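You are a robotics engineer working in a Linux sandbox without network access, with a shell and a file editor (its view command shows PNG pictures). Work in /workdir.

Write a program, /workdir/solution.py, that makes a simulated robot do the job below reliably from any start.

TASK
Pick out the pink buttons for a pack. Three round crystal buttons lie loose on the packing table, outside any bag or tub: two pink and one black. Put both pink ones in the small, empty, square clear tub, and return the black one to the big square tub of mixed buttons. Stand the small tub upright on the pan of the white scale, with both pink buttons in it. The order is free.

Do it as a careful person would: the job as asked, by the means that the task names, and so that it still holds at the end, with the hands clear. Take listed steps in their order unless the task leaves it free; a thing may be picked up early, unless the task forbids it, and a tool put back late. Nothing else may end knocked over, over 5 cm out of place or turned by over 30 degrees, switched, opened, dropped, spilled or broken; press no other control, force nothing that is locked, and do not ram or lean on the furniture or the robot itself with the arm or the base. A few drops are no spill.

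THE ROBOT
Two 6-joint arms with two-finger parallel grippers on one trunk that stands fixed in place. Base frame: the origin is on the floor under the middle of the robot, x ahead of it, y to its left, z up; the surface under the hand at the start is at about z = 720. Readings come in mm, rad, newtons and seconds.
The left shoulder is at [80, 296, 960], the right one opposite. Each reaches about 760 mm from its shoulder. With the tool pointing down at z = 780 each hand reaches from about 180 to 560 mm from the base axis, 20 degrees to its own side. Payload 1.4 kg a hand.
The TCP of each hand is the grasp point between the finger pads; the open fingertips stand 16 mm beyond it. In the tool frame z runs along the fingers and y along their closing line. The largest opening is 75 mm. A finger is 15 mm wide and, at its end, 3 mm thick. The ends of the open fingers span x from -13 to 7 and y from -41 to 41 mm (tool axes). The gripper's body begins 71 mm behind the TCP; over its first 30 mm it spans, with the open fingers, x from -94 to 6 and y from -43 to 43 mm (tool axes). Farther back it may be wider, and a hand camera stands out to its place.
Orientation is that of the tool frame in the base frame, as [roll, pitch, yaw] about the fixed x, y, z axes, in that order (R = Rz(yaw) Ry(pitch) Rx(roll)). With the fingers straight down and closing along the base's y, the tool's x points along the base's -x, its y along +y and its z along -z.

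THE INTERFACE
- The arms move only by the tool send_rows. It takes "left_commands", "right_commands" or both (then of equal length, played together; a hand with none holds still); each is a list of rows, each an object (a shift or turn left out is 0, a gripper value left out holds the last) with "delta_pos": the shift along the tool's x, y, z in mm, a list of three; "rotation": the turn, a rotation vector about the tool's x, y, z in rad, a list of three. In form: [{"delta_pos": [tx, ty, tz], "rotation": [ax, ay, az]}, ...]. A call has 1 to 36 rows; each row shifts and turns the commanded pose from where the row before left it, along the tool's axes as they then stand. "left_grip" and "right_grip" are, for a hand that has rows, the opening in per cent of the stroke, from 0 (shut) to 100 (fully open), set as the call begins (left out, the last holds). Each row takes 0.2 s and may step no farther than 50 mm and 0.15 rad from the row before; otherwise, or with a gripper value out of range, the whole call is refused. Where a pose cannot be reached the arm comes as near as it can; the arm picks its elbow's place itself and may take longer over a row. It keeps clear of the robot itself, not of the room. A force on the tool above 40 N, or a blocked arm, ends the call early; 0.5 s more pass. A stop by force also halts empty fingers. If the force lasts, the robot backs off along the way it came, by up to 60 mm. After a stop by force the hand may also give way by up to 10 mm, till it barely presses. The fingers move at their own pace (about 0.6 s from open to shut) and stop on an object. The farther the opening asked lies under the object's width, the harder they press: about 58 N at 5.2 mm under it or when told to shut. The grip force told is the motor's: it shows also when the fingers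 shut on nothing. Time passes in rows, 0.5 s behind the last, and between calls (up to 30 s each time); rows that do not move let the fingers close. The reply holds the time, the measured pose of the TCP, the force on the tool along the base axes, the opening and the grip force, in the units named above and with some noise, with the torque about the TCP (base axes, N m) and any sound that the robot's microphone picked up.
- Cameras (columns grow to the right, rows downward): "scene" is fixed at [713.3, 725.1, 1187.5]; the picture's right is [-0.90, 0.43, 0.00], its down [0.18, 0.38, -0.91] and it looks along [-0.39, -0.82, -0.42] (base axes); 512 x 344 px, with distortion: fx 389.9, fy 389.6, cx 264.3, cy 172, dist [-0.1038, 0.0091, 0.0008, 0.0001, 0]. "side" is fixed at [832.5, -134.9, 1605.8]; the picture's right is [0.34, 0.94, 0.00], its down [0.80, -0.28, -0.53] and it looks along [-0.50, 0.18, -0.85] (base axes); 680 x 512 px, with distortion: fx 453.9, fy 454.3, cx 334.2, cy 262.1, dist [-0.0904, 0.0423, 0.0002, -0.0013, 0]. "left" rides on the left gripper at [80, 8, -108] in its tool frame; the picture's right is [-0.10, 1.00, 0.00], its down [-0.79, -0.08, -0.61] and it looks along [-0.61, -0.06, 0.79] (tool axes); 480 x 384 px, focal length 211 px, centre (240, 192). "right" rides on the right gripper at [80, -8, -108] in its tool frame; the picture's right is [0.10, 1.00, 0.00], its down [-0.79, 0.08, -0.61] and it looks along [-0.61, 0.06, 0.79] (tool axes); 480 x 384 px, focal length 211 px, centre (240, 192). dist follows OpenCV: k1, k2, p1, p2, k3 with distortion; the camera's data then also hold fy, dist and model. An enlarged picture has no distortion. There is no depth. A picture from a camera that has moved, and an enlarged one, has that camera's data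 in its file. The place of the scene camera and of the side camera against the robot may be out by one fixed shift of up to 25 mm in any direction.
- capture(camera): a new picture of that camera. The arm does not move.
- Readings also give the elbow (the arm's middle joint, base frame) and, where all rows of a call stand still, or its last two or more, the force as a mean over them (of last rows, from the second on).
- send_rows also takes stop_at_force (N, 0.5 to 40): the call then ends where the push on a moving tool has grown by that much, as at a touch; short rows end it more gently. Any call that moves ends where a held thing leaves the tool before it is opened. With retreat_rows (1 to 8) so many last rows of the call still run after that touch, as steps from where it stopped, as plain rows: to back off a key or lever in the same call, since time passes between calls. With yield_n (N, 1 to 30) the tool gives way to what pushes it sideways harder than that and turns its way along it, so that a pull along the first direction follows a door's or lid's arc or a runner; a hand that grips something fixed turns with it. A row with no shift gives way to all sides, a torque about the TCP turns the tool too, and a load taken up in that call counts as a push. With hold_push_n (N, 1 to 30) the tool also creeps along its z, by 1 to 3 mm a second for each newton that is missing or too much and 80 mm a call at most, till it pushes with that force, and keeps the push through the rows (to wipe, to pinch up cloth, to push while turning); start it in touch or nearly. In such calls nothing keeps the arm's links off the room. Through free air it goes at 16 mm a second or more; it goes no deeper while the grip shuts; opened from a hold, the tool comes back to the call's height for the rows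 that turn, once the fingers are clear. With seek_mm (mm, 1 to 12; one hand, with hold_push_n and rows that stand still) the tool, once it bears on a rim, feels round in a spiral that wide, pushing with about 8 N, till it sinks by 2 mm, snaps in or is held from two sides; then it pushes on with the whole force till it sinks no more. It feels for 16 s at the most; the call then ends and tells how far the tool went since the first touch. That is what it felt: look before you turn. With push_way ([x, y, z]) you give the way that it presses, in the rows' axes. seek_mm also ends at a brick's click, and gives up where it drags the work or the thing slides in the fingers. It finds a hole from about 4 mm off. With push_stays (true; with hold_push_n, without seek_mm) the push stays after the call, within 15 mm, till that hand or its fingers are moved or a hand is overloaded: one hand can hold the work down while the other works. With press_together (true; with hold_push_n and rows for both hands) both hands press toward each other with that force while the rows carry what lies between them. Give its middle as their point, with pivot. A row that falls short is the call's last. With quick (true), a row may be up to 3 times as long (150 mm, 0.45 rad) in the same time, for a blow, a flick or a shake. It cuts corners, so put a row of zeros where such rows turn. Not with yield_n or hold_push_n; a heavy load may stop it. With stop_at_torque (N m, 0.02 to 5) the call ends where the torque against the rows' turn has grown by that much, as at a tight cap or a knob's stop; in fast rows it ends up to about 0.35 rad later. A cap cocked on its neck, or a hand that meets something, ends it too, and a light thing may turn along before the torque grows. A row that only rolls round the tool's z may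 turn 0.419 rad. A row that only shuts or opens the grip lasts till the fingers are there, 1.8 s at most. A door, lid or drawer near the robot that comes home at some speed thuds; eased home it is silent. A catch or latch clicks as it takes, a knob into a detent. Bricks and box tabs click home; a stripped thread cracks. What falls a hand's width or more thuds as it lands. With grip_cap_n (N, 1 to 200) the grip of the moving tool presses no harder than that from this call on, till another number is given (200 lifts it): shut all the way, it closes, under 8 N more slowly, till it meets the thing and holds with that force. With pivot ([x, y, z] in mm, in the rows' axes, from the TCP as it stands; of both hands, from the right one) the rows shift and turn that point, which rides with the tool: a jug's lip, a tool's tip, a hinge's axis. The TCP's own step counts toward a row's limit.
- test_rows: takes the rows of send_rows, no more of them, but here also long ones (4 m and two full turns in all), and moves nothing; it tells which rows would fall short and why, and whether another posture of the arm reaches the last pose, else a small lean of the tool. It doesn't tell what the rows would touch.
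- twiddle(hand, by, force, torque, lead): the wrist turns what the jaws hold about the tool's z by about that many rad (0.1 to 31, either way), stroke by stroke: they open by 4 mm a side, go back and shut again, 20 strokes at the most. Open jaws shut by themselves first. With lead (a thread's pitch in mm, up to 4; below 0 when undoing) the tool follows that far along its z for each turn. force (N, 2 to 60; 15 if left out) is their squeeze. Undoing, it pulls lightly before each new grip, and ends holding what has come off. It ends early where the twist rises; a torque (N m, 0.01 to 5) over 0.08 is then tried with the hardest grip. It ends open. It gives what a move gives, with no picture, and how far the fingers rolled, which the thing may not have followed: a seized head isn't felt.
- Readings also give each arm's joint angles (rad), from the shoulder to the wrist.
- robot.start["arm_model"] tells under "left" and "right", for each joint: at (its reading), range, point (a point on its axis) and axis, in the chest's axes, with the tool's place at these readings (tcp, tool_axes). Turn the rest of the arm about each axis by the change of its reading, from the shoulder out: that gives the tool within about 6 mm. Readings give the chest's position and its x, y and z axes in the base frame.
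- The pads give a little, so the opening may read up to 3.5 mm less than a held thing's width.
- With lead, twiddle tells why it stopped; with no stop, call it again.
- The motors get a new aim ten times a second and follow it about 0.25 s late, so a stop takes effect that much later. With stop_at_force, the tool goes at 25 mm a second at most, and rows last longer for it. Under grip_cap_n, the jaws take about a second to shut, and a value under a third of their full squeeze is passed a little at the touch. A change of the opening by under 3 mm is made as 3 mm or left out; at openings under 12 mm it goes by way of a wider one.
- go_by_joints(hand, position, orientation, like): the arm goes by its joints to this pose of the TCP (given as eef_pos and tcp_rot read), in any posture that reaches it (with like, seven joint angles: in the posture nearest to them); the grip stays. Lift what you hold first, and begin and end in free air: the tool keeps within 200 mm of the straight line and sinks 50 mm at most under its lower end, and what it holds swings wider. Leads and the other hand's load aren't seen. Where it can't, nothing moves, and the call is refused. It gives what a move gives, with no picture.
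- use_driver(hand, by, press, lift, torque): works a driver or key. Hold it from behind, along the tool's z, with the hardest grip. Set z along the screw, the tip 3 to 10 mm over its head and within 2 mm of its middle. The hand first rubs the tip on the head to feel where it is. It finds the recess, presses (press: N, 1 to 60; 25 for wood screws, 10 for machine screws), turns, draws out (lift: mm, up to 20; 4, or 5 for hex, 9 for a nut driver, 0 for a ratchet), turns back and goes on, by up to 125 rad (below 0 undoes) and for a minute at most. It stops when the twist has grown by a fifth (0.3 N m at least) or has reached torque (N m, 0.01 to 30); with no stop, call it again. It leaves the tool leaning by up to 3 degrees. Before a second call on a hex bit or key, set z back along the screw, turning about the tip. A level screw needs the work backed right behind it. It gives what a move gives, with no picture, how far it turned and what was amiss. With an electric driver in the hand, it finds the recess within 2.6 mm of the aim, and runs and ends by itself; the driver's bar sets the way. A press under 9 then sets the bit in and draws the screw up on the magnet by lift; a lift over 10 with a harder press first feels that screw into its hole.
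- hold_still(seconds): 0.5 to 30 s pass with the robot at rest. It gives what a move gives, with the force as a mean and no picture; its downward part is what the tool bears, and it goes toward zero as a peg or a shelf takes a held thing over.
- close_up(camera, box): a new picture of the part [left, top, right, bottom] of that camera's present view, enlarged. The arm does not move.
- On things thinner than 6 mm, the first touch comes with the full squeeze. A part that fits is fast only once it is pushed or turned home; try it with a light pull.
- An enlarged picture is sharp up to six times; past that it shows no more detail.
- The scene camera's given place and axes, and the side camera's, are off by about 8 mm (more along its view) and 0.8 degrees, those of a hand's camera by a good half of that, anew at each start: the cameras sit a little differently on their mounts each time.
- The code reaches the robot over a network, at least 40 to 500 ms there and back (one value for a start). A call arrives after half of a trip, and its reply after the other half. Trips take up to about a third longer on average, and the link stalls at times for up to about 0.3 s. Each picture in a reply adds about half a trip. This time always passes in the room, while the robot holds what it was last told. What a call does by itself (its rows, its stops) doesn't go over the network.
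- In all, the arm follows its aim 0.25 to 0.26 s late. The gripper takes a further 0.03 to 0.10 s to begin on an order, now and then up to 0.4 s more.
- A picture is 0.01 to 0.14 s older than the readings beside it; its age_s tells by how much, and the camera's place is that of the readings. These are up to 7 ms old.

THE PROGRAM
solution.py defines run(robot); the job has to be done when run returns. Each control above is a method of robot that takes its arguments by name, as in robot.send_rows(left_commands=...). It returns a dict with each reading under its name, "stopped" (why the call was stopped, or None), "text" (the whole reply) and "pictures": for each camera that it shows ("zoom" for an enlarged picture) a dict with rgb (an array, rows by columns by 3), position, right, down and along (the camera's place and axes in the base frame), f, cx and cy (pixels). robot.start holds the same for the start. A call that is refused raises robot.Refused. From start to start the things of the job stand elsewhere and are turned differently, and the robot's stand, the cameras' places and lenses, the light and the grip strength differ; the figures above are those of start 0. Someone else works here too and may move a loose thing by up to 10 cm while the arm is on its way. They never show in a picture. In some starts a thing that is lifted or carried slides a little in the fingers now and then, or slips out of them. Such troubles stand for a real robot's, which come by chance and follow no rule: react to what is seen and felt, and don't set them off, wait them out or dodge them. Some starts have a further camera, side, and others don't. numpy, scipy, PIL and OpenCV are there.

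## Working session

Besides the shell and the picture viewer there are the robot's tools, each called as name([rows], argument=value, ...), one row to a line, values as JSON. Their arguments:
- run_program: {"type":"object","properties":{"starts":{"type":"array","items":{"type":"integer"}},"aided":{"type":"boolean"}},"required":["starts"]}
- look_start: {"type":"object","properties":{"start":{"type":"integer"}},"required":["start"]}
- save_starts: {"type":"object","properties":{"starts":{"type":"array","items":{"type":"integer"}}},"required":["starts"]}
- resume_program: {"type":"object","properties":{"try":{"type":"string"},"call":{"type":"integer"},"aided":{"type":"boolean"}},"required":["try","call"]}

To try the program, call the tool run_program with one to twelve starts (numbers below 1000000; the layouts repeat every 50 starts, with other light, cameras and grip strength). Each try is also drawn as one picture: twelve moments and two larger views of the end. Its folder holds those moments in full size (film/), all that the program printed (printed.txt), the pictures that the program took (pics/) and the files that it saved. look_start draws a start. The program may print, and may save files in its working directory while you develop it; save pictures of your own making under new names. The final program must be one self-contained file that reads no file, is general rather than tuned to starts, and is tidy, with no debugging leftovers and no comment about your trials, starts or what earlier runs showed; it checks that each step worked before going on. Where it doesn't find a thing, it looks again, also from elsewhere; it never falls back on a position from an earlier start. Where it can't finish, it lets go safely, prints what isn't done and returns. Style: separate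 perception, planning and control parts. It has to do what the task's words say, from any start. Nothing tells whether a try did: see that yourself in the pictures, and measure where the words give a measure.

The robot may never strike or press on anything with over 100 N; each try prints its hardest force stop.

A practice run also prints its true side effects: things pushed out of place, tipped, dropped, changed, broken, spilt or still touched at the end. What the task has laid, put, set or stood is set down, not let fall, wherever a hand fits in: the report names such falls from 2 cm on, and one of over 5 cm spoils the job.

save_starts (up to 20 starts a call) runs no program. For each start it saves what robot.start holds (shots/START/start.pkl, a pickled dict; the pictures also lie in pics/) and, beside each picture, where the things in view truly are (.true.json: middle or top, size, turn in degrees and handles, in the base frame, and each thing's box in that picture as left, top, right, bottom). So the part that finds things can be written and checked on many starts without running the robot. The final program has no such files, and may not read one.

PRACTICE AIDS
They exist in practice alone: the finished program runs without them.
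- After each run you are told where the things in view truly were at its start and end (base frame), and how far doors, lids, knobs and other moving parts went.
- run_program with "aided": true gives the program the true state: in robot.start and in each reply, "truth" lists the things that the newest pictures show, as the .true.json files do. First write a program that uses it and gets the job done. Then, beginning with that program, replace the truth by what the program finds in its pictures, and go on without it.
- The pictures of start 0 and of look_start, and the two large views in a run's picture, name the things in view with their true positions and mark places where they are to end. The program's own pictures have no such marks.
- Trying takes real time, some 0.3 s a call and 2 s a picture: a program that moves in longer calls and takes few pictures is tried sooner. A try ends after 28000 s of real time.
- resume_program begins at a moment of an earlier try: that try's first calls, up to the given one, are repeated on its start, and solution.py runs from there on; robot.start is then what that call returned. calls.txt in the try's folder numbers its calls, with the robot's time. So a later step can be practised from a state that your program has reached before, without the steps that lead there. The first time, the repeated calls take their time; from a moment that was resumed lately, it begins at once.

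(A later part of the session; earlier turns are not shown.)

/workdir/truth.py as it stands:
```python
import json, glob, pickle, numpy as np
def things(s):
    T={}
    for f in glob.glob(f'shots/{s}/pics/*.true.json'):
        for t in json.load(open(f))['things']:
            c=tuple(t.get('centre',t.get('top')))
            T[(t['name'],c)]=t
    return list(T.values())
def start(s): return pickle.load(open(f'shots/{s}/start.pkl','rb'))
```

View /workdir/v/side0.png

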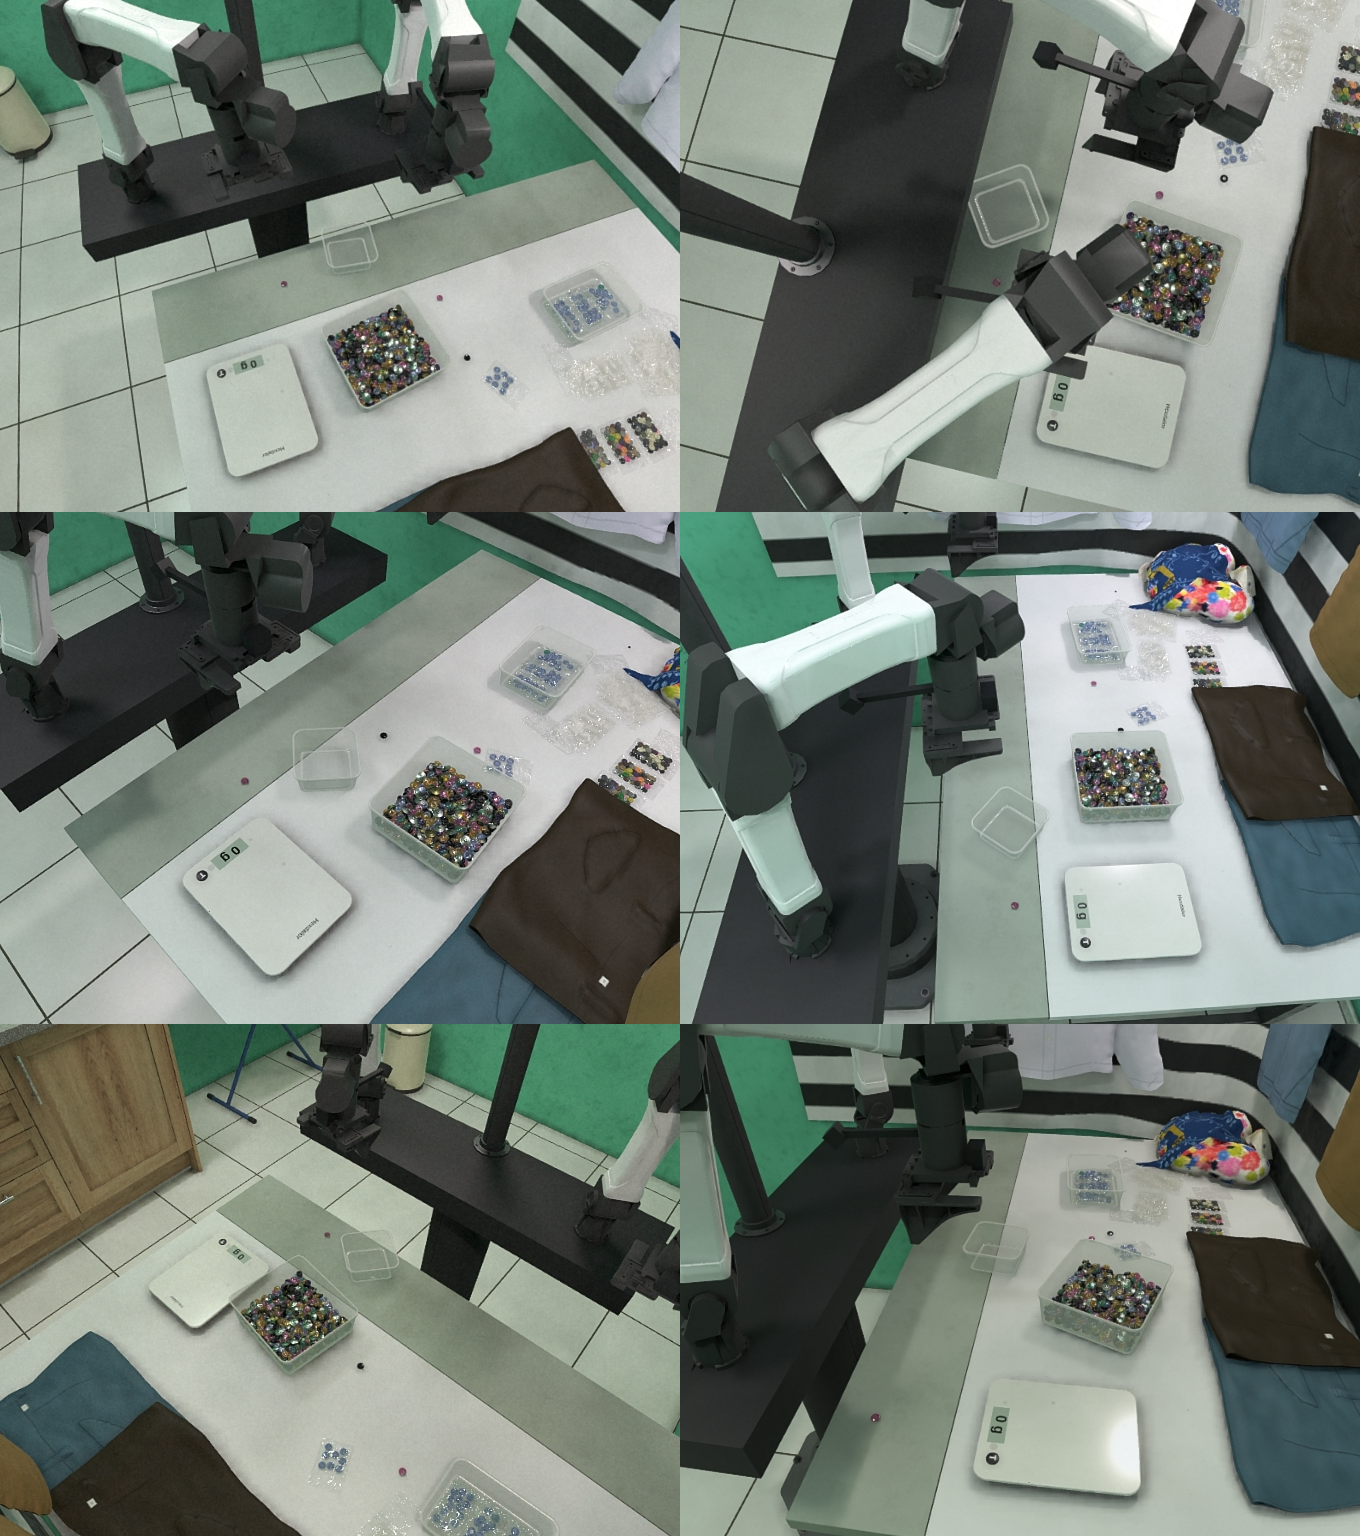

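```bash
cd /workdir; cat > pnp.py <<'E'
import numpy as np, json
from scipy.spatial.transform import Rotation as Rot
from scipy.optimize import least_squares
import cv2
def camR(p): 
    R=np.array([p['right'],p['down'],p['along']],float).T
    u,_,vt=np.linalg.svd(R); return u@vt
def proj(p,R,c,X):
    Y=(np.asarray(X,float)-c)@R
    x=Y[...,0]/Y[...,2]; y=Y[...,1]/Y[...,2]
    if 'dist' in p:
        k1,k2,p1,p2,k3=p['dist']; r2=x*x+y*y; d=1+k1*r2+k2*r2*r2+k3*r2**3
        x,y=x*d+2*p1*x*y+p2*(r2+2*x*x), y*d+p1*(r2+2*y*y)+2*p2*x*y
    return np.stack([p['f']*x+p['cx'],p.get('fy',p['f'])*y+p['cy']],-1)
def corners(t,aabb=True):
    s=np.array(t['size'])/2; R=Rot.from_euler('z',t['yaw'],degrees=True).as_matrix()
    C=np.array([[a,b,c] for a in(-1,1) for b in(-1,1) for c in (-1,1)])*s@R.T
    if aabb:
        m=np.abs(C).max(0); C=np.array([[a,b,c] for a in(-1,1) for b in(-1,1) for c in (-1,1)])*m
    return C+t['centre']
def fit(p,things,shape,aabb=False):
    R0=camR(p); c0=np.array(p['position'])
    T=[t for t in things if 'box' in t and 'size' in t and 'centre' in t]
    def res(v):
        R=Rot.from_rotvec(v[:3]).as_matrix()@R0; c=c0+v[3:]; r=[]
        for t in T:
            u=proj(p,R,c,corners(t,aabb)); b=np.r_[u.min(0),u.max(0)]; tb=np.array(t['box'],float)
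            ok=(tb>1)&(tb<np.array([shape[1],shape[0]]*2)-2)
            r+=list((b-tb)*ok)
        return np.r_[r,v[3:]/40]
    o=least_squares(res,np.zeros(6),loss='soft_l1',x_scale=[.01]*3+[3]*3)
    return o.x,np.sqrt(np.mean(o.fun**2)),len(T)
E
python3 - <<'E'
from truth import *; from pnp import *
np.set_printoptions(precision=1,suppress=True)
for s in range(12):
    d=start(s)
    for c in ['left','right','scene']:
        p=d['pictures'][c]; T=json.load(open(f'shots/{s}/pics/000_{c}.true.json'))['things']
        for aabb in (False,):
            v,e,n=fit(p,T,p['rgb'].shape,aabb)
            print(s,c,np.degrees(v[:3]),v[3:],round(e,2),n)
E
```

```text
0 left [-1.4 -1.4  0.7] [-9.1  4.5  8.1] 3.28 5
0 right [ 4.1 -2.8  2.3] [-20.1   1.3  -3.8] 2.54 4
0 scene [ 0.5 -0.8  1.2] [-7.4 17.1 14.6] 1.93 10
1 left [ 0.5  8.2 -0.4] [22.6 10.4 23.5] 2.59 5
1 right [-2.  -4.9 -0.8] [-19.3  -4.8 -12.6] 2.74 4
1 scene [0.4 0.2 0.1] [20.3 18.   4.8] 1.67 12
2 left [3.1 3.4 2.2] [ 1.  -8.3  7.5] 3.43 5
2 right [-3.7 -1.1  0.7] [-7.4 -0.7 -1.9] 9.51 5
2 scene [-1.1  0.4 -0.4] [11.9  5.7 -8.2] 1.9 13
3 left [ 1.5 -4.9 -1.7] [-44.9  12.   -9.8] 8.23 5
3 right [-1.3  4.  -2. ] [ 6.8 -1.5 11.8] 3.13 6
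3 scene [-0.5 -0.3 -0.4] [-10.3  18.6   7.2] 2.5 5
4 left [ 2.8 -3.9  0. ] [-49.   26.3  15.6] 5.66 4
4 right [-2.  -5.3 -2.4] [-12.9  25.2 -11.6] 7.64 5
4 scene [-0.1 -0.3  0.9] [-12.4  -2.6   5.5] 1.94 5
5 left [ 2.7 -0.8  0.1] [-9.3 -4.5  5.9] 11.98 5
5 right [ 3.4 -2.9  1.6] [-14.5   0.6  -1.1] 4.08 5
5 scene [ 0.5 -0.4 -0.7] [20.1  7.2  6.7] 2.51 7
6 left [ 3.  -0.4 -2.5] [-3.4  0.3  6.2] 8.86 5
6 right [ 1.6 -3.2 -0.7] [-14.4   1.4  -8.9] 6.09 4
6 scene [0.2 1.  0.4] [ 19.  -12.9  -8.8] 1.83 11
7 left [7.2 6.4 3.2] [-58.2  43.8 169. ] 11.81 4
7 right [0.2 1.7 1. ] [ 3.  -8.1 11.1] 11.65 5
7 scene [0.4 1.7 0.6] [23.6  0.5  6.6] 1.63 5
8 left [ 1.4 -5.2  1. ] [-22.4 -15.3   5. ] 2.8 6
8 right [-2.7 -0.5 -1.4] [-2.7  3.9 -6.6] 10.4 5
8 scene [-1.7 -1.5  0.8] [-6.6 19.5  1.7] 2.24 5
9 left [1.3 0.5 5. ] [ -9.1 -26.1  28.1] 2.18 6
9 right [ 4.1 -1.  -3. ] [-14.7   6.9   1.3] 2.55 6
9 scene [ 1.1 -0.1 -1. ] [14.4 22.3  9.9] 1.84 13
10 left [ 2.5 -2.5 -1.3] [ 3.2 -1.7 -9. ] 2.67 5
10 right [-3.6 -0.1  2.6] [  2.2 -11.7   1.7] 7.66 5
10 scene [0.4 0.6 0.6] [-8.7 13.  -7.2] 1.97 12
11 left [ 2.2 -3.7 -2. ] [-33.1   6.4 -29.9] 7.92 2
11 right [2.8 0.3 3.2] [-10.2   1.1  17. ] 4.43 4
11 scene [-0.4 -1.   0.1] [  0.7 -13.5   7.5] 1.54 10
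```

```bash
cd /workdir; cat > solution.py <<'E'
import numpy as np, pickle, time
from scipy.spatial.transform import Rotation as Rot
np.set_printoptions(precision=2,suppress=True)
def pose(r,h): return np.array(r[h+'_eef_pos'],float), Rot.from_euler('xyz',r[h+'_tcp_rot']).as_matrix()
DOWN=np.diag([-1.,1,-1])
def run(robot):
    log=[]
    r=robot.start
    cmd={h:pose(r,h) for h in('left','right')}
    def go(h,p,R,step=40,**kw):
        p0,R0=cmd[h]; rv=Rot.from_matrix(R0.T@R).as_rotvec(); p=np.array(p,float)
        n=int(max(1,np.ceil(np.linalg.norm(p-p0)/step),np.ceil(np.linalg.norm(rv)/.12)))
        rows=[];Rk=R0
        for k in range(n):
            rows.append({'delta_pos':list(Rk.T@(p-p0)/n),'rotation':list(rv/n)}); Rk=Rk@Rot.from_rotvec(rv/n).as_matrix()
        t=time.time()
        r=robot.send_rows(**{h+'_commands':rows},**kw); cmd[h]=(p,R)
        q,Q=pose(r,h)
        print(h,'cmd',p,'err',q-p,np.degrees(Rot.from_matrix(Q@R.T).as_rotvec()),'F',r[h+'_force'],r['stopped'],list(r.get('pictures',{})),r['time_s'],round(time.time()-t,2))
        return r
    r=go('left',[330,250,950],DOWN); print(r['text']); print(r.keys())
    t=time.time(); r=robot.hold_still(seconds=1); print(r['text'],time.time()-t)
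    t=time.time(); r=robot.capture(camera='left'); print(r['text'],time.time()-t); log.append(r)
    t=time.time(); r=robot.close_up(camera='left',box=[0,0,480,192]); print(r['text'],time.time()-t, {k:(v if k!='rgb' else v.shape) for k,v in r['pictures']['zoom'].items()}); log.append(r)
    t=time.time(); r=robot.close_up(camera='left',box=[160,110,320,238]); print(time.time()-t, {k:(v if k!='rgb' else v.shape) for k,v in r['pictures']['zoom'].items()}); log.append(r)
    t=time.time(); r=robot.close_up(camera='scene',box=[200,150,400,300]); print(time.time()-t, {k:(v if k!='rgb' else v.shape) for k,v in r['pictures']['zoom'].items()}); log.append(r)
    r=robot.test_rows(left_commands=[{'delta_pos':[-400,0,150]}]); print(r['text'], r.keys())
    r=go('left',[460,250,900],DOWN,left_grip=40)
    r=go('left',[460,250,800],DOWN)
    r=robot.capture(camera='left'); log.append(r)
    r=go('left',[420,250,760],DOWN)
    r=robot.capture(camera='left'); log.append(r)
    r=robot.close_up(camera='left',box=[160,110,320,238]); log.append(r)
    r=go('left',[420,250,715],DOWN,step=5,stop_at_force=8); print(r['text'])
    r=robot.hold_still(seconds=1); print(r['text'])
    r=robot.close_up(camera='left',box=[160,110,320,238]); log.append(r)
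    r=robot.send_rows(left_commands=[{'delta_pos':[0,0,0]}]); print(r['text'])
    r=robot.send_rows(left_commands=[{'delta_pos':[0,0,-20]}]); print(r['text'])
    pickle.dump(log,open('log.pkl','wb'))
E
```

```text
(no output)
```

run_program(starts=[0], aided=true)

```text
start 0: the program ran to its end; ended at 14 s after 18 calls; force stops 0; side effects: none; picture: runs/003_start0/film.png
truly, at the start (base frame, mm): crystal button middle [464.0, 252.0, 723.0], turned -145.0 degrees; small tub middle [290.0, 104.0, 745.0], turned -99.0 degrees; crystal button middle [312.0, -59.0, 723.0], turned -150.0 degrees; button scale pan top [578.0, -180.0, 738.0], turned -90.0 degrees; crystal button middle [608.0, 242.0, 723.0], turned 158.0 degrees; square tub middle [545.0, 80.0, 754.0], turned 7.0 degrees; button scale tare button middle [474.0, -235.0, 739.0], slid to -0.0 (shut 0.0, open 2.0); lilac crystal button middle [653.0, 287.0, 723.0], turned -6.0 degrees; button scale middle [560.0, -180.0, 729.0], turned -90.0 degrees; lilac crystal button middle [664.0, 261.0, 723.0], turned 26.0 degrees; lilac crystal button middle [666.0, 280.0, 723.0], turned 4.0 degrees; lilac crystal button middle [584.0, 474.0, 729.0], turned 42.0 degrees; lilac crystal button middle [575.0, 484.0, 728.0], turned 84.0 degrees; lilac crystal button middle [667.0, 296.0, 723.0], turned -76.0 degrees; lilac crystal button middle [678.0, 268.0, 723.0], turned 86.0 degrees; lilac crystal button middle [574.0, 499.0, 728.0], turned 55.0 degrees
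truly, at the end (base frame, mm): crystal button middle [464.0, 252.0, 723.0], turned -145.0 degrees; small tub middle [290.0, 104.0, 745.0], turned -99.0 degrees; crystal button middle [312.0, -59.0, 723.0], turned -150.0 degrees; button scale pan top [578.0, -180.0, 738.0], turned -90.0 degrees; crystal button middle [608.0, 242.0, 723.0], turned 158.0 degrees; square tub middle [545.0, 80.0, 754.0], turned 7.0 degrees; lilac crystal button middle [653.0, 287.0, 723.0], turned -6.0 degrees; lilac crystal button middle [664.0, 261.0, 723.0], turned 26.0 degrees; lilac crystal button middle [666.0, 280.0, 723.0], turned 4.0 degrees; lilac crystal button middle [667.0, 296.0, 723.0], turned -76.0 degrees; lilac crystal button middle [678.0, 268.0, 723.0], turned 86.0 degrees; lilac crystal button middle [681.0, 301.0, 723.0], turned -36.0 degrees; small zip bag middle [684.0, 287.0, 724.0], its own corners [[632.0, 296.0, 725.0], [656.0, 242.0, 725.0], [737.0, 277.0, 722.0], [712.0, 332.0, 721.0]], 100% lying open; lilac crystal button middle [686.0, 287.0, 723.0], turned -86.0 degrees; lilac crystal button middle [584.0, 474.0, 729.0], turned 42.0 degrees; lilac crystal button middle [696.0, 275.0, 723.0], turned -28.0 degrees
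truly, parts that move: button scale tare button slides from 0 (shut) to 2 (open) mm: -0 at the start, -0 to -0 on the way, -0 at the end
0.0, 1.0]]
stopped in row 9 (left hand): the force on the tool changed by as much as was asked; the commanded pose now lies on the row's line, as far along as the tool got
time_s: 12.2
left_eef_pos: [422.6, 251.8, 736.6]
left_tcp_rot: [3.136, 0.005, -3.138]
left_force: [0.2, 0.0, 0.0]
left_mean force: [0.38, -0.09, 0.53]
left_ft_torque: [0.02, 0.06, 0.01]
left_width: 30.2
left_finger_force: 0.1
left_joint angles: [0.12, 0.829, 0.0, 1.676, 0.634, 1.576, 0.122]
left_elbow: [273.0, 274.1, 1138.2]
right_eef_pos: [256.8, -90.9, 1018.8]
right_tcp_rot: [-3.129, -0.004, -3.136]
right_force: [0.4, -0.3, 0.5]
right_mean force: [-0.01, 0.08, -0.13]
right_ft_torque: [0.01, -0.04, 0.01]
right_width: 74.9
right_finger_force: 0.0
right_joint angles: [0.719, 0.202, 0.0, 1.449, 1.503, 1.578, 0.714]
right_elbow: [114.9, -252.0, 1219.0]
chest position: [-0.1, -0.1, 959.9]
chest axes: [[1.0, 0.0, 0.0], [0.0, 1.0, 0.0], [0.0, 0.0, 1.0]]
time_s: 13.3
left_eef_pos: [422.6, 251.8, 736.6]
left_tcp_rot: [3.136, 0.005, -3.138]
left_force: [0.2, 0.4, 0.4]
left_mean force: [0.53, -0.29, 0.54]
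left_ft_torque: [0.01, 0.06, -0.03]
left_width: 30.2
left_finger_force: 0.0
left_joint angles: [0.12, 0.829, 0.0, 1.676, 0.634, 1.576, 0.122]
left_elbow: [273.0, 274.1, 1138.2]
right_eef_pos: [256.8, -90.9, 1018.8]
right_tcp_rot: [-3.129, -0.004, -3.136]
right_force: [0.1, 0.9, 0.1]
right_mean force: [-0.12, -0.11, -0.18]
right_ft_torque: [-0.01, 0.02, 0.0]
right_width: 74.9
right_finger_force: 0.1
right_joint angles: [0.719, 0.202, 0.0, 1.449, 1.503, 1.578, 0.714]
right_elbow: [114.9, -252.0, 1219.0]
left joints allow a turn about the tool's z of: [2.269, -1.92]
chest position: [-0.1, -0.1, 959.9]
chest axes: [[1.0, 0.0, 0.0], [0.0, 1.0, 0.0], [0.0, 0.0, 1.0]]
time_s: 14.2
left_eef_pos: [418.6, 251.2, 749.6]
left_tcp_rot: [3.135, -0.009, 3.141]
left_force: [3.2, -0.1, -3.8]
left_ft_torque: [0.03, -0.05, -0.02]
left_width: 30.2
left_finger_force: 0.1
left_joint angles: [0.122, 0.796, 0.0, 1.676, 0.679, 1.576, 0.122]
left_elbow: [266.9, 273.8, 1145.1]
right_eef_pos: [256.8, -90.9, 1018.8]
right_tcp_rot: [-3.129, -0.004, -3.136]
right_force: [1.0, 0.3, -1.2]
right_ft_torque: [0.02, -0.04, 0.0]
right_width: 74.9
right_finger_force: 0.1
right_joint angles: [0.719, 0.202, 0.0, 1.449, 1.503, 1.578, 0.714]
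right_elbow: [114.9, -252.0, 1219.0]
left joints allow a turn about the tool's z of: [2.269, -1.92]
chest position: [-0.1, -0.1, 959.9]
chest axes: [[1.0, 0.0, 0.0], [0.0, 1.0, 0.0], [0.0, 0.0, 1.0]]
```

```bash
cd /workdir; ls -R runs; grep -v -E "^(right_|chest|left_(ft|elbow|finger|joint))" runs/003_start0/printed.txt | head -150; cat runs/003_start0/calls.txt
```

```text
runs:
003_start0

runs/003_start0:
calls.txt
film
film.png
log.pkl
pics
printed.txt
solution.py

runs/003_start0/film:
00_0s.png
01_0s.png
02_6s.png
03_6s.png
04_6s.png
05_6s.png
06_12s.png
07_12s.png
08_12s.png
09_12s.png
10_14s.png
11_14s.png

runs/003_start0/pics:
000_left.json
000_left.png
000_right.json
000_right.png
000_scene.json
000_scene.png
000_side.json
000_side.png
003_left.json
003_left.png
004_zoom.json
004_zoom.png
005_zoom.json
005_zoom.png
006_zoom.json
006_zoom.png
011_left.json
011_left.png
013_left.json
013_left.png
014_zoom.json
014_zoom.png
018_zoom.json
018_zoom.png
left cmd [330. 250. 950.] err [ 0.8 -1.3  2.4] [ 0.09 -0.63 -0.03] F [2.8, -1.9, 2.4] None [] 0.8 0.71
time_s: 0.8
left_eef_pos: [330.8, 248.7, 952.4]
left_tcp_rot: [3.14, 0.011, 3.141]
left_force: [2.8, -1.9, 2.4]
left_width: 74.9
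left joints allow a turn about the tool's z of: [2.269, -1.92]
dict_keys(['stopped', 'text', 'time_s', 'left_eef_pos', 'left_tcp_rot', 'left_force', 'left_ft_torque', 'left_width', 'left_finger_force', 'left_joint angles', 'left_elbow', 'right_eef_pos', 'right_tcp_rot', 'right_force', 'right_ft_torque', 'right_width', 'right_finger_force', 'right_joint angles', 'right_elbow', "left joints allow a turn about the tool's z of", 'chest position', 'chest axes', 'truth', 'pictures'])
time_s: 2.5
left_eef_pos: [330.7, 248.8, 952.3]
left_tcp_rot: [3.138, 0.011, 3.141]
left_force: [0.9, -1.9, 1.5]
left_mean force: [0.68, -0.73, 1.43]
left_width: 74.9
taken 0.469571590423584
1.00 times; it has an f, cx and cy of its own 0.41122984886169434 {'position': array([ 249.5,  257. , 1058.7]), 'right': array([0.1, 1. , 0. ]), 'down': array([ 0.78, -0.08,  0.62]), 'along': array([ 0.62, -0.06, -0.79]), 'f': 211.2, 'cx': 240.0, 'cy': 192.0, 'age_s': 0.091, 'rgb': (384, 480, 3)}
0.47164320945739746 {'position': array([ 249.5,  257. , 1058.7]), 'right': array([0.1, 1. , 0. ]), 'down': array([ 0.78, -0.08,  0.62]), 'along': array([ 0.62, -0.06, -0.79]), 'f': 633.7, 'cx': 240.0, 'cy': 246.0, 'age_s': 0.086, 'rgb': (384, 480, 3)}
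0.514136552810669 {'position': array([ 713.3,  725.1, 1187.5]), 'right': array([-0.9 ,  0.43,  0.  ]), 'down': array([ 0.18,  0.38, -0.91]), 'along': array([-0.39, -0.82, -0.42]), 'f': 878.1, 'cx': 172.8, 'cy': 50.2, 'age_s': 0.095, 'rgb': (346, 512, 3)}
left hand would fall short: row 1 (row 1: joint 4 at its end (1 is at the shoulder); short by 220.0 mm and 0.0 rad; no clear posture reaches the last pose from here) dict_keys(['stopped', 'text', 'left hand would fall short', 'truth', 'pictures'])
left cmd [460. 250. 900.] err [ 0.5 -1.5  2.3] [ 0.21 -0.69  0.21] F [-9.1, 1.0, -1.6] None [] 4.9 1.24
left cmd [460. 250. 800.] err [ 4.9 -2.2  5. ] [ 0.15 -1.2   0.21] F [2.6, -1.0, 1.8] None [] 6.2 1.08
left cmd [420. 250. 760.] err [-0.9  0.7 -5.6] [0.26 0.8  0.02] F [8.6, 0.4, -3.2] None [] 7.6 1.19
left cmd [420. 250. 715.] err [ 2.4  1.9 21.6] [ 0.32 -0.23  0.21] F [0.1, 0.5, 0.6] stopped in row 9 (left hand): the force on the tool changed by as much as was asked; the commanded pose now lies on the row's line, as far along as the tool got [] 10.5 2.2
time_s: 10.5
left_eef_pos: [422.4, 251.9, 736.6]
left_tcp_rot: [3.136, 0.004, -3.138]
left_force: [0.1, 0.5, 0.6]
left_width: 30.2
left joints allow a turn about the tool's z of: [2.269, -1.92]
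stopped in row 9 (left hand): the force on the tool changed by as much as was asked; the commanded pose now lies on the row's line, as far along as the tool got
time_s: 12.2
left_eef_pos: [422.6, 251.8, 736.6]
left_tcp_rot: [3.136, 0.005, -3.138]
left_force: [0.2, 0.0, 0.0]
left_mean force: [0.38, -0.09, 0.53]
left_width: 30.2
time_s: 13.3
left_eef_pos: [422.6, 251.8, 736.6]
left_tcp_rot: [3.136, 0.005, -3.138]
left_force: [0.2, 0.4, 0.4]
left_mean force: [0.53, -0.29, 0.54]
left_width: 30.2
left joints allow a turn about the tool's z of: [2.269, -1.92]
time_s: 14.2
left_eef_pos: [418.6, 251.2, 749.6]
left_tcp_rot: [3.135, -0.009, 3.141]
left_force: [3.2, -0.1, -3.8]
left_width: 30.2
left joints allow a turn about the tool's z of: [2.269, -1.92]
1 0.8 s send_rows
2 2.5 s hold_still
3 2.6 s capture
4 2.8 s close_up
5 3.0 s close_up
6 3.3 s close_up
7 3.5 s test_rows
8 4.9 s send_rows
9 6.2 s send_rows
10 6.5 s capture
11 7.6 s send_rows
12 7.8 s capture
13 8.0 s close_up
14 10.5 s send_rows
15 12.2 s hold_still
16 12.3 s close_up
17 13.3 s send_rows
18 14.2 s send_rows
```

View /workdir/runs/003_start0/film.png

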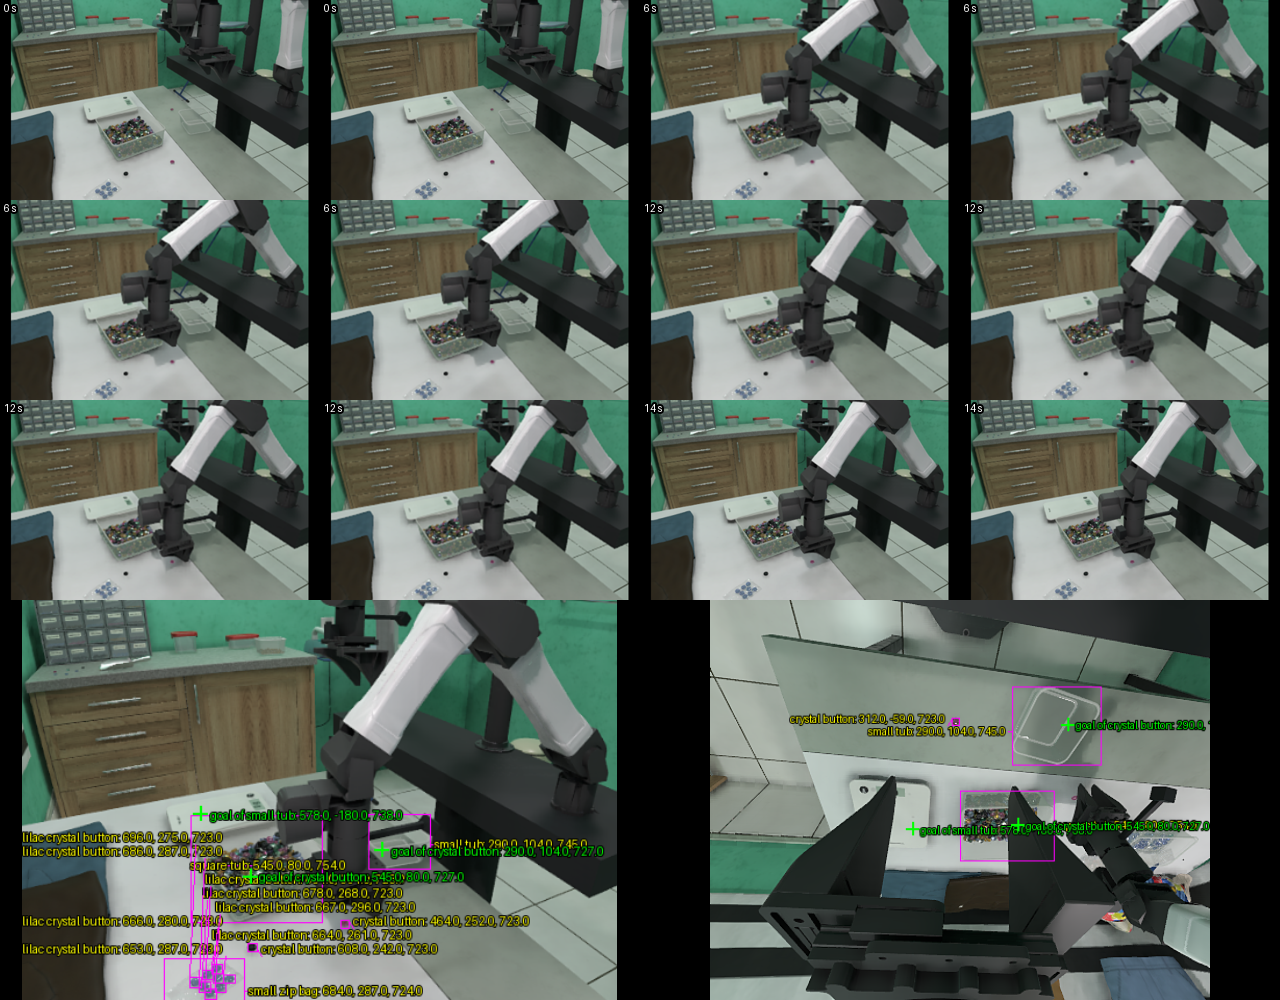

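```bash
cd /workdir; cat > grid.py <<'E'
import sys, cv2, numpy as np
def grid(ims,cols,out,size=None,labels=None):
    ims=[cv2.imread(i) if isinstance(i,str) else i for i in ims]
    if size is None: size=(max(i.shape[1] for i in ims),max(i.shape[0] for i in ims))
    cells=[]
    for k,i in enumerate(ims):
        s=min(size[0]/i.shape[1],size[1]/i.shape[0]); j=cv2.resize(i,None,fx=s,fy=s,interpolation=cv2.INTER_AREA if s<1 else cv2.INTER_CUBIC) if s!=1 else i
        c=np.zeros((size[1],size[0],3),np.uint8); c[:min(size[1],j.shape[0]),:min(size[0],j.shape[1])]=j[:size[1],:size[0]]
        if labels: cv2.putText(c,str(labels[k]),(3,14),0,.45,(0,0,0),3); cv2.putText(c,str(labels[k]),(3,14),0,.45,(0,255,255),1)
        cells.append(c)
    while len(cells)%cols: cells.append(np.zeros_like(cells[0]))
    cv2.imwrite(out,np.vstack([np.hstack(cells[i:i+cols]) for i in range(0,len(cells),cols)]))
if __name__=='__main__':
    f=sys.argv[3:]; grid(f,int(sys.argv[2]),sys.argv[1],labels=[x.split('/')[-1] for x in f])
E
cd runs/003_start0/pics; python3 /workdir/grid.py /workdir/v/a.png 3 003_left.png 004_zoom.png 005_zoom.png 006_zoom.png 011_left.png 013_left.png 014_zoom.png 018_zoom.png; cat 004_zoom.json; cd /workdir;  python3 -c "
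import pickle
l=pickle.load(open('runs/003_start0/log.pkl','rb'))
print(l[1]['text']);print(l[2]['text']); print(l[2].keys()); print(l[2]['truth'])"
```

```text
{"position": [249.5, 257.0, 1058.7], "right": [0.097, 0.9952, 0.0031], "down": [0.7811, -0.0781, 0.6195], "along": [0.6168, -0.0577, -0.785], "f": 211.2, "cx": 240.0, "cy": 192.0, "age_s": 0.091}1.00 times; it has an f, cx and cy of its own
3.00 times; it has an f, cx and cy of its own
dict_keys(['stopped', 'text', '3.00 times; it has an f, cx and cy of its own', 'truth', 'pictures'])
[{'name': 'crystal button', 'centre': [464.0, 252.0, 723.0], 'size': [14.0, 14.0, 5.0], 'yaw': -145.0, 'tilt': 0, 'foot_top_z': [720.0, 725.0]}, {'name': 'small tub', 'centre': [290.0, 104.0, 745.0], 'size': [110.0, 110.0, 50.0], 'yaw': -99.0, 'tilt': 0, 'foot_top_z': [720.0, 770.0]}, {'name': 'crystal button', 'centre': [312.0, -59.0, 723.0], 'size': [14.0, 14.0, 5.0], 'yaw': -150.0, 'tilt': 0, 'foot_top_z': [720.0, 725.0]}, {'name': 'button scale pan', 'top': [578.0, -180.0, 738.0], 'size': [146.0, 140.0], 'yaw': -90.0}, {'name': 'crystal button', 'centre': [608.0, 242.0, 723.0], 'size': [14.0, 14.0, 5.0], 'yaw': 158.0, 'tilt': 0, 'foot_top_z': [720.0, 725.0]}, {'name': 'square tub', 'centre': [545.0, 80.0, 754.0], 'size': [183.0, 195.0, 68.0], 'yaw': 7.0, 'tilt': 0, 'foot_top_z': [720.0, 788.0]}, {'name': 'button scale tare button', 'centre': [474.0, -235.0, 739.0], 'handles': [[474.0, -235.0, 741.0]], 'moves': 'slides', 'axis': [0.0, 0.0, -1.0], 'now': -0.0, 'shut_open': [0.0, 2.0]}, {'name': 'lilac crystal button', 'centre': [653.0, 287.0, 723.0], 'size': [14.0, 14.0, 5.0], 'yaw': -6.0, 'tilt': 2, 'foot_top_z': [720.0, 726.0]}, {'name': 'lilac crystal button', 'centre': [664.0, 261.0, 723.0], 'size': [14.0, 14.0, 5.0], 'yaw':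 26.0, 'tilt': 2, 'foot_top_z': [720.0, 726.0]}, {'name': 'lilac crystal button', 'centre': [584.0, 474.0, 729.0], 'size': [14.0, 14.0, 5.0], 'yaw': 42.0, 'tilt': 12, 'foot_top_z': [725.0, 733.0]}, {'name': 'lilac crystal button', 'centre': [575.0, 484.0, 728.0], 'size': [14.0, 14.0, 5.0], 'yaw': 84.0, 'tilt': 2, 'foot_top_z': [725.0, 731.0]}, {'name': 'lilac crystal button', 'centre': [666.0, 280.0, 723.0], 'size': [14.0, 14.0, 5.0], 'yaw': 4.0, 'tilt': 0, 'foot_top_z': [720.0, 726.0]}, {'name': 'lilac crystal button', 'centre': [667.0, 296.0, 723.0], 'size': [14.0, 14.0, 5.0], 'yaw': -76.0, 'tilt': 0, 'foot_top_z': [720.0, 726.0]}, {'name': 'lilac crystal button', 'centre': [574.0, 499.0, 728.0], 'size': [14.0, 14.0, 5.0], 'yaw': 55.0, 'tilt': 8, 'foot_top_z': [724.0, 732.0]}, {'name': 'lilac crystal button', 'centre': [678.0, 268.0, 723.0], 'size': [14.0, 14.0, 5.0], 'yaw': 86.0, 'tilt': 0, 'foot_top_z': [720.0, 726.0]}, {'name': 'lilac crystal button', 'centre': [589.0, 487.0, 729.0], 'size': [14.0, 14.0, 5.0], 'yaw': -66.0, 'tilt': 11, 'foot_top_z': [724.0, 733.0]}]
```

View /workdir/v/a.png

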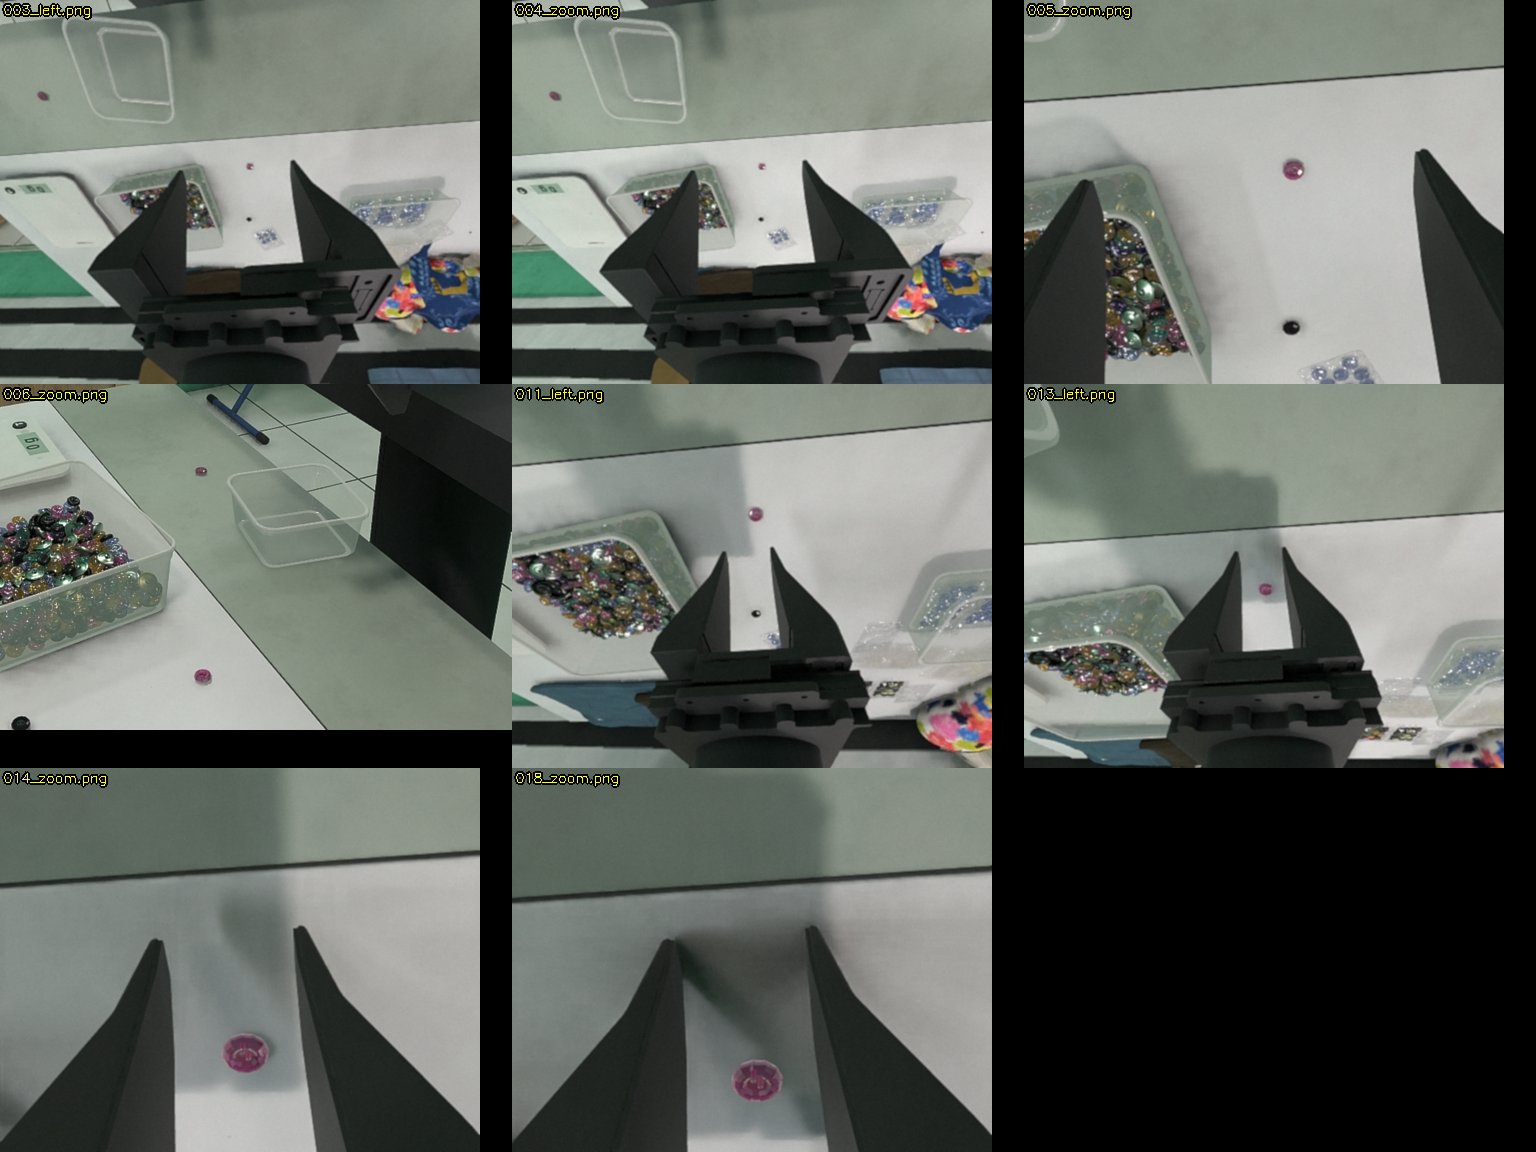

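```bash
cd /workdir; cat > solution.py <<'E'
import numpy as np, pickle, time
from scipy.spatial.transform import Rotation as Rot
np.set_printoptions(precision=2,suppress=True)
def pose(r,h): return np.array(r[h+'_eef_pos'],float), Rot.from_euler('xyz',r[h+'_tcp_rot']).as_matrix()
DOWN=np.diag([-1.,1,-1])
def ori(yaw,tilt,roll=0): return Rot.from_euler('ZYX',[yaw,-tilt,roll],degrees=True).as_matrix()@DOWN
def run(robot):
    log=[]
    r=robot.start
    cmd={h:pose(r,h) for h in('left','right')}
    def go(h,p,R,step=40,**kw):
        p0,R0=cmd[h]; rv=Rot.from_matrix(R0.T@R).as_rotvec(); p=np.array(p,float)
        n=int(max(1,np.ceil(np.linalg.norm(p-p0)/step),np.ceil(np.linalg.norm(rv)/.12)))
        rows=[];Rk=R0
        for k in range(n):
            rows.append({'delta_pos':list(Rk.T@(p-p0)/n),'rotation':list(rv/n)}); Rk=Rk@Rot.from_rotvec(rv/n).as_matrix()
        r=robot.send_rows(**{h+'_commands':rows},**kw); cmd[h]=(p,R)
        q,Q=pose(r,h)
        print(h,'cmd',p,'err',q-p,np.degrees(Rot.from_matrix(Q@R.T).as_rotvec()),'F',r[h+'_force'],r['stopped'],r[h+'_joint angles'])
        return r
    def zoomat(cam,X,z=6):
        p=robot.start['pictures'][cam]; Y=np.array([p['right'],p['down'],p['along']])@(X-p['position']); u=Y[:2]/Y[2]*p['f']+[p['cx'],p['cy']]
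        H,W=p['rgb'].shape[:2]; u=np.clip(u,[W/z/2,H/z/2],[W-W/z/2,H-H/z/2])
        return robot.close_up(camera=cam,box=[int(u[0]-W/z/2),int(u[1]-H/z/2),int(u[0]+W/z/2),int(u[1]+H/z/2)])
    go('right',[250,-420,950],ori(0,0))
    for yaw,grip in((0,100),(90,100),(-60,30),(0,0)):
        r=go('left',[400,250,850],ori(yaw,0),left_grip=grip)
        for cam in('scene','side'):
            log.append(('geo',r,zoomat(cam,np.array([400,250,870]),4)))
        log.append(('geo',r,robot.capture(camera='scene')))
    go('left',[400,250,850],ori(0,0),left_grip=100)
    for h,poses in (('left',[([330,250,950],0,0),([450,250,950],0,0),([450,250,950],-30,-20),([500,200,900],-30,-10),([450,100,950],-30,0),([350,50,950],-50,0),([300,100,1000],-20,-10),([450,300,880],-80,0),([450,300,880],30,0),([550,250,900],0,20),([600,250,850],-10,35),([400,400,1000],-60,0),([350,300,850],-40,10),([330,250,950],0,0),([300,450,1000],0,0)]),
                    ('right',[([330,-250,950],0,0),([450,-200,950],0,0),([450,-200,950],30,-20),([450,-100,950],30,0),([350,-50,950],50,0),([300,0,1000],20,-10),([400,50,950],60,0),([450,-200,880],80,0),([450,-150,880],-20,0),([550,-100,900],20,30),([350,-200,850],40,10),([330,-250,950],0,0)])):
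        for p,y,t in poses:
            r=go(h,p,ori(y,t)); r=robot.hold_still(seconds=.5)
            pics=[robot.capture(camera=h)]+[robot.close_up(camera=h,box=b) for b in([0,0,240,192],[240,0,480,192])]
            log.append((h,r,pics))
    pickle.dump((robot.start,log),open('log.pkl','wb'))
E
```

```text
(no output)
```

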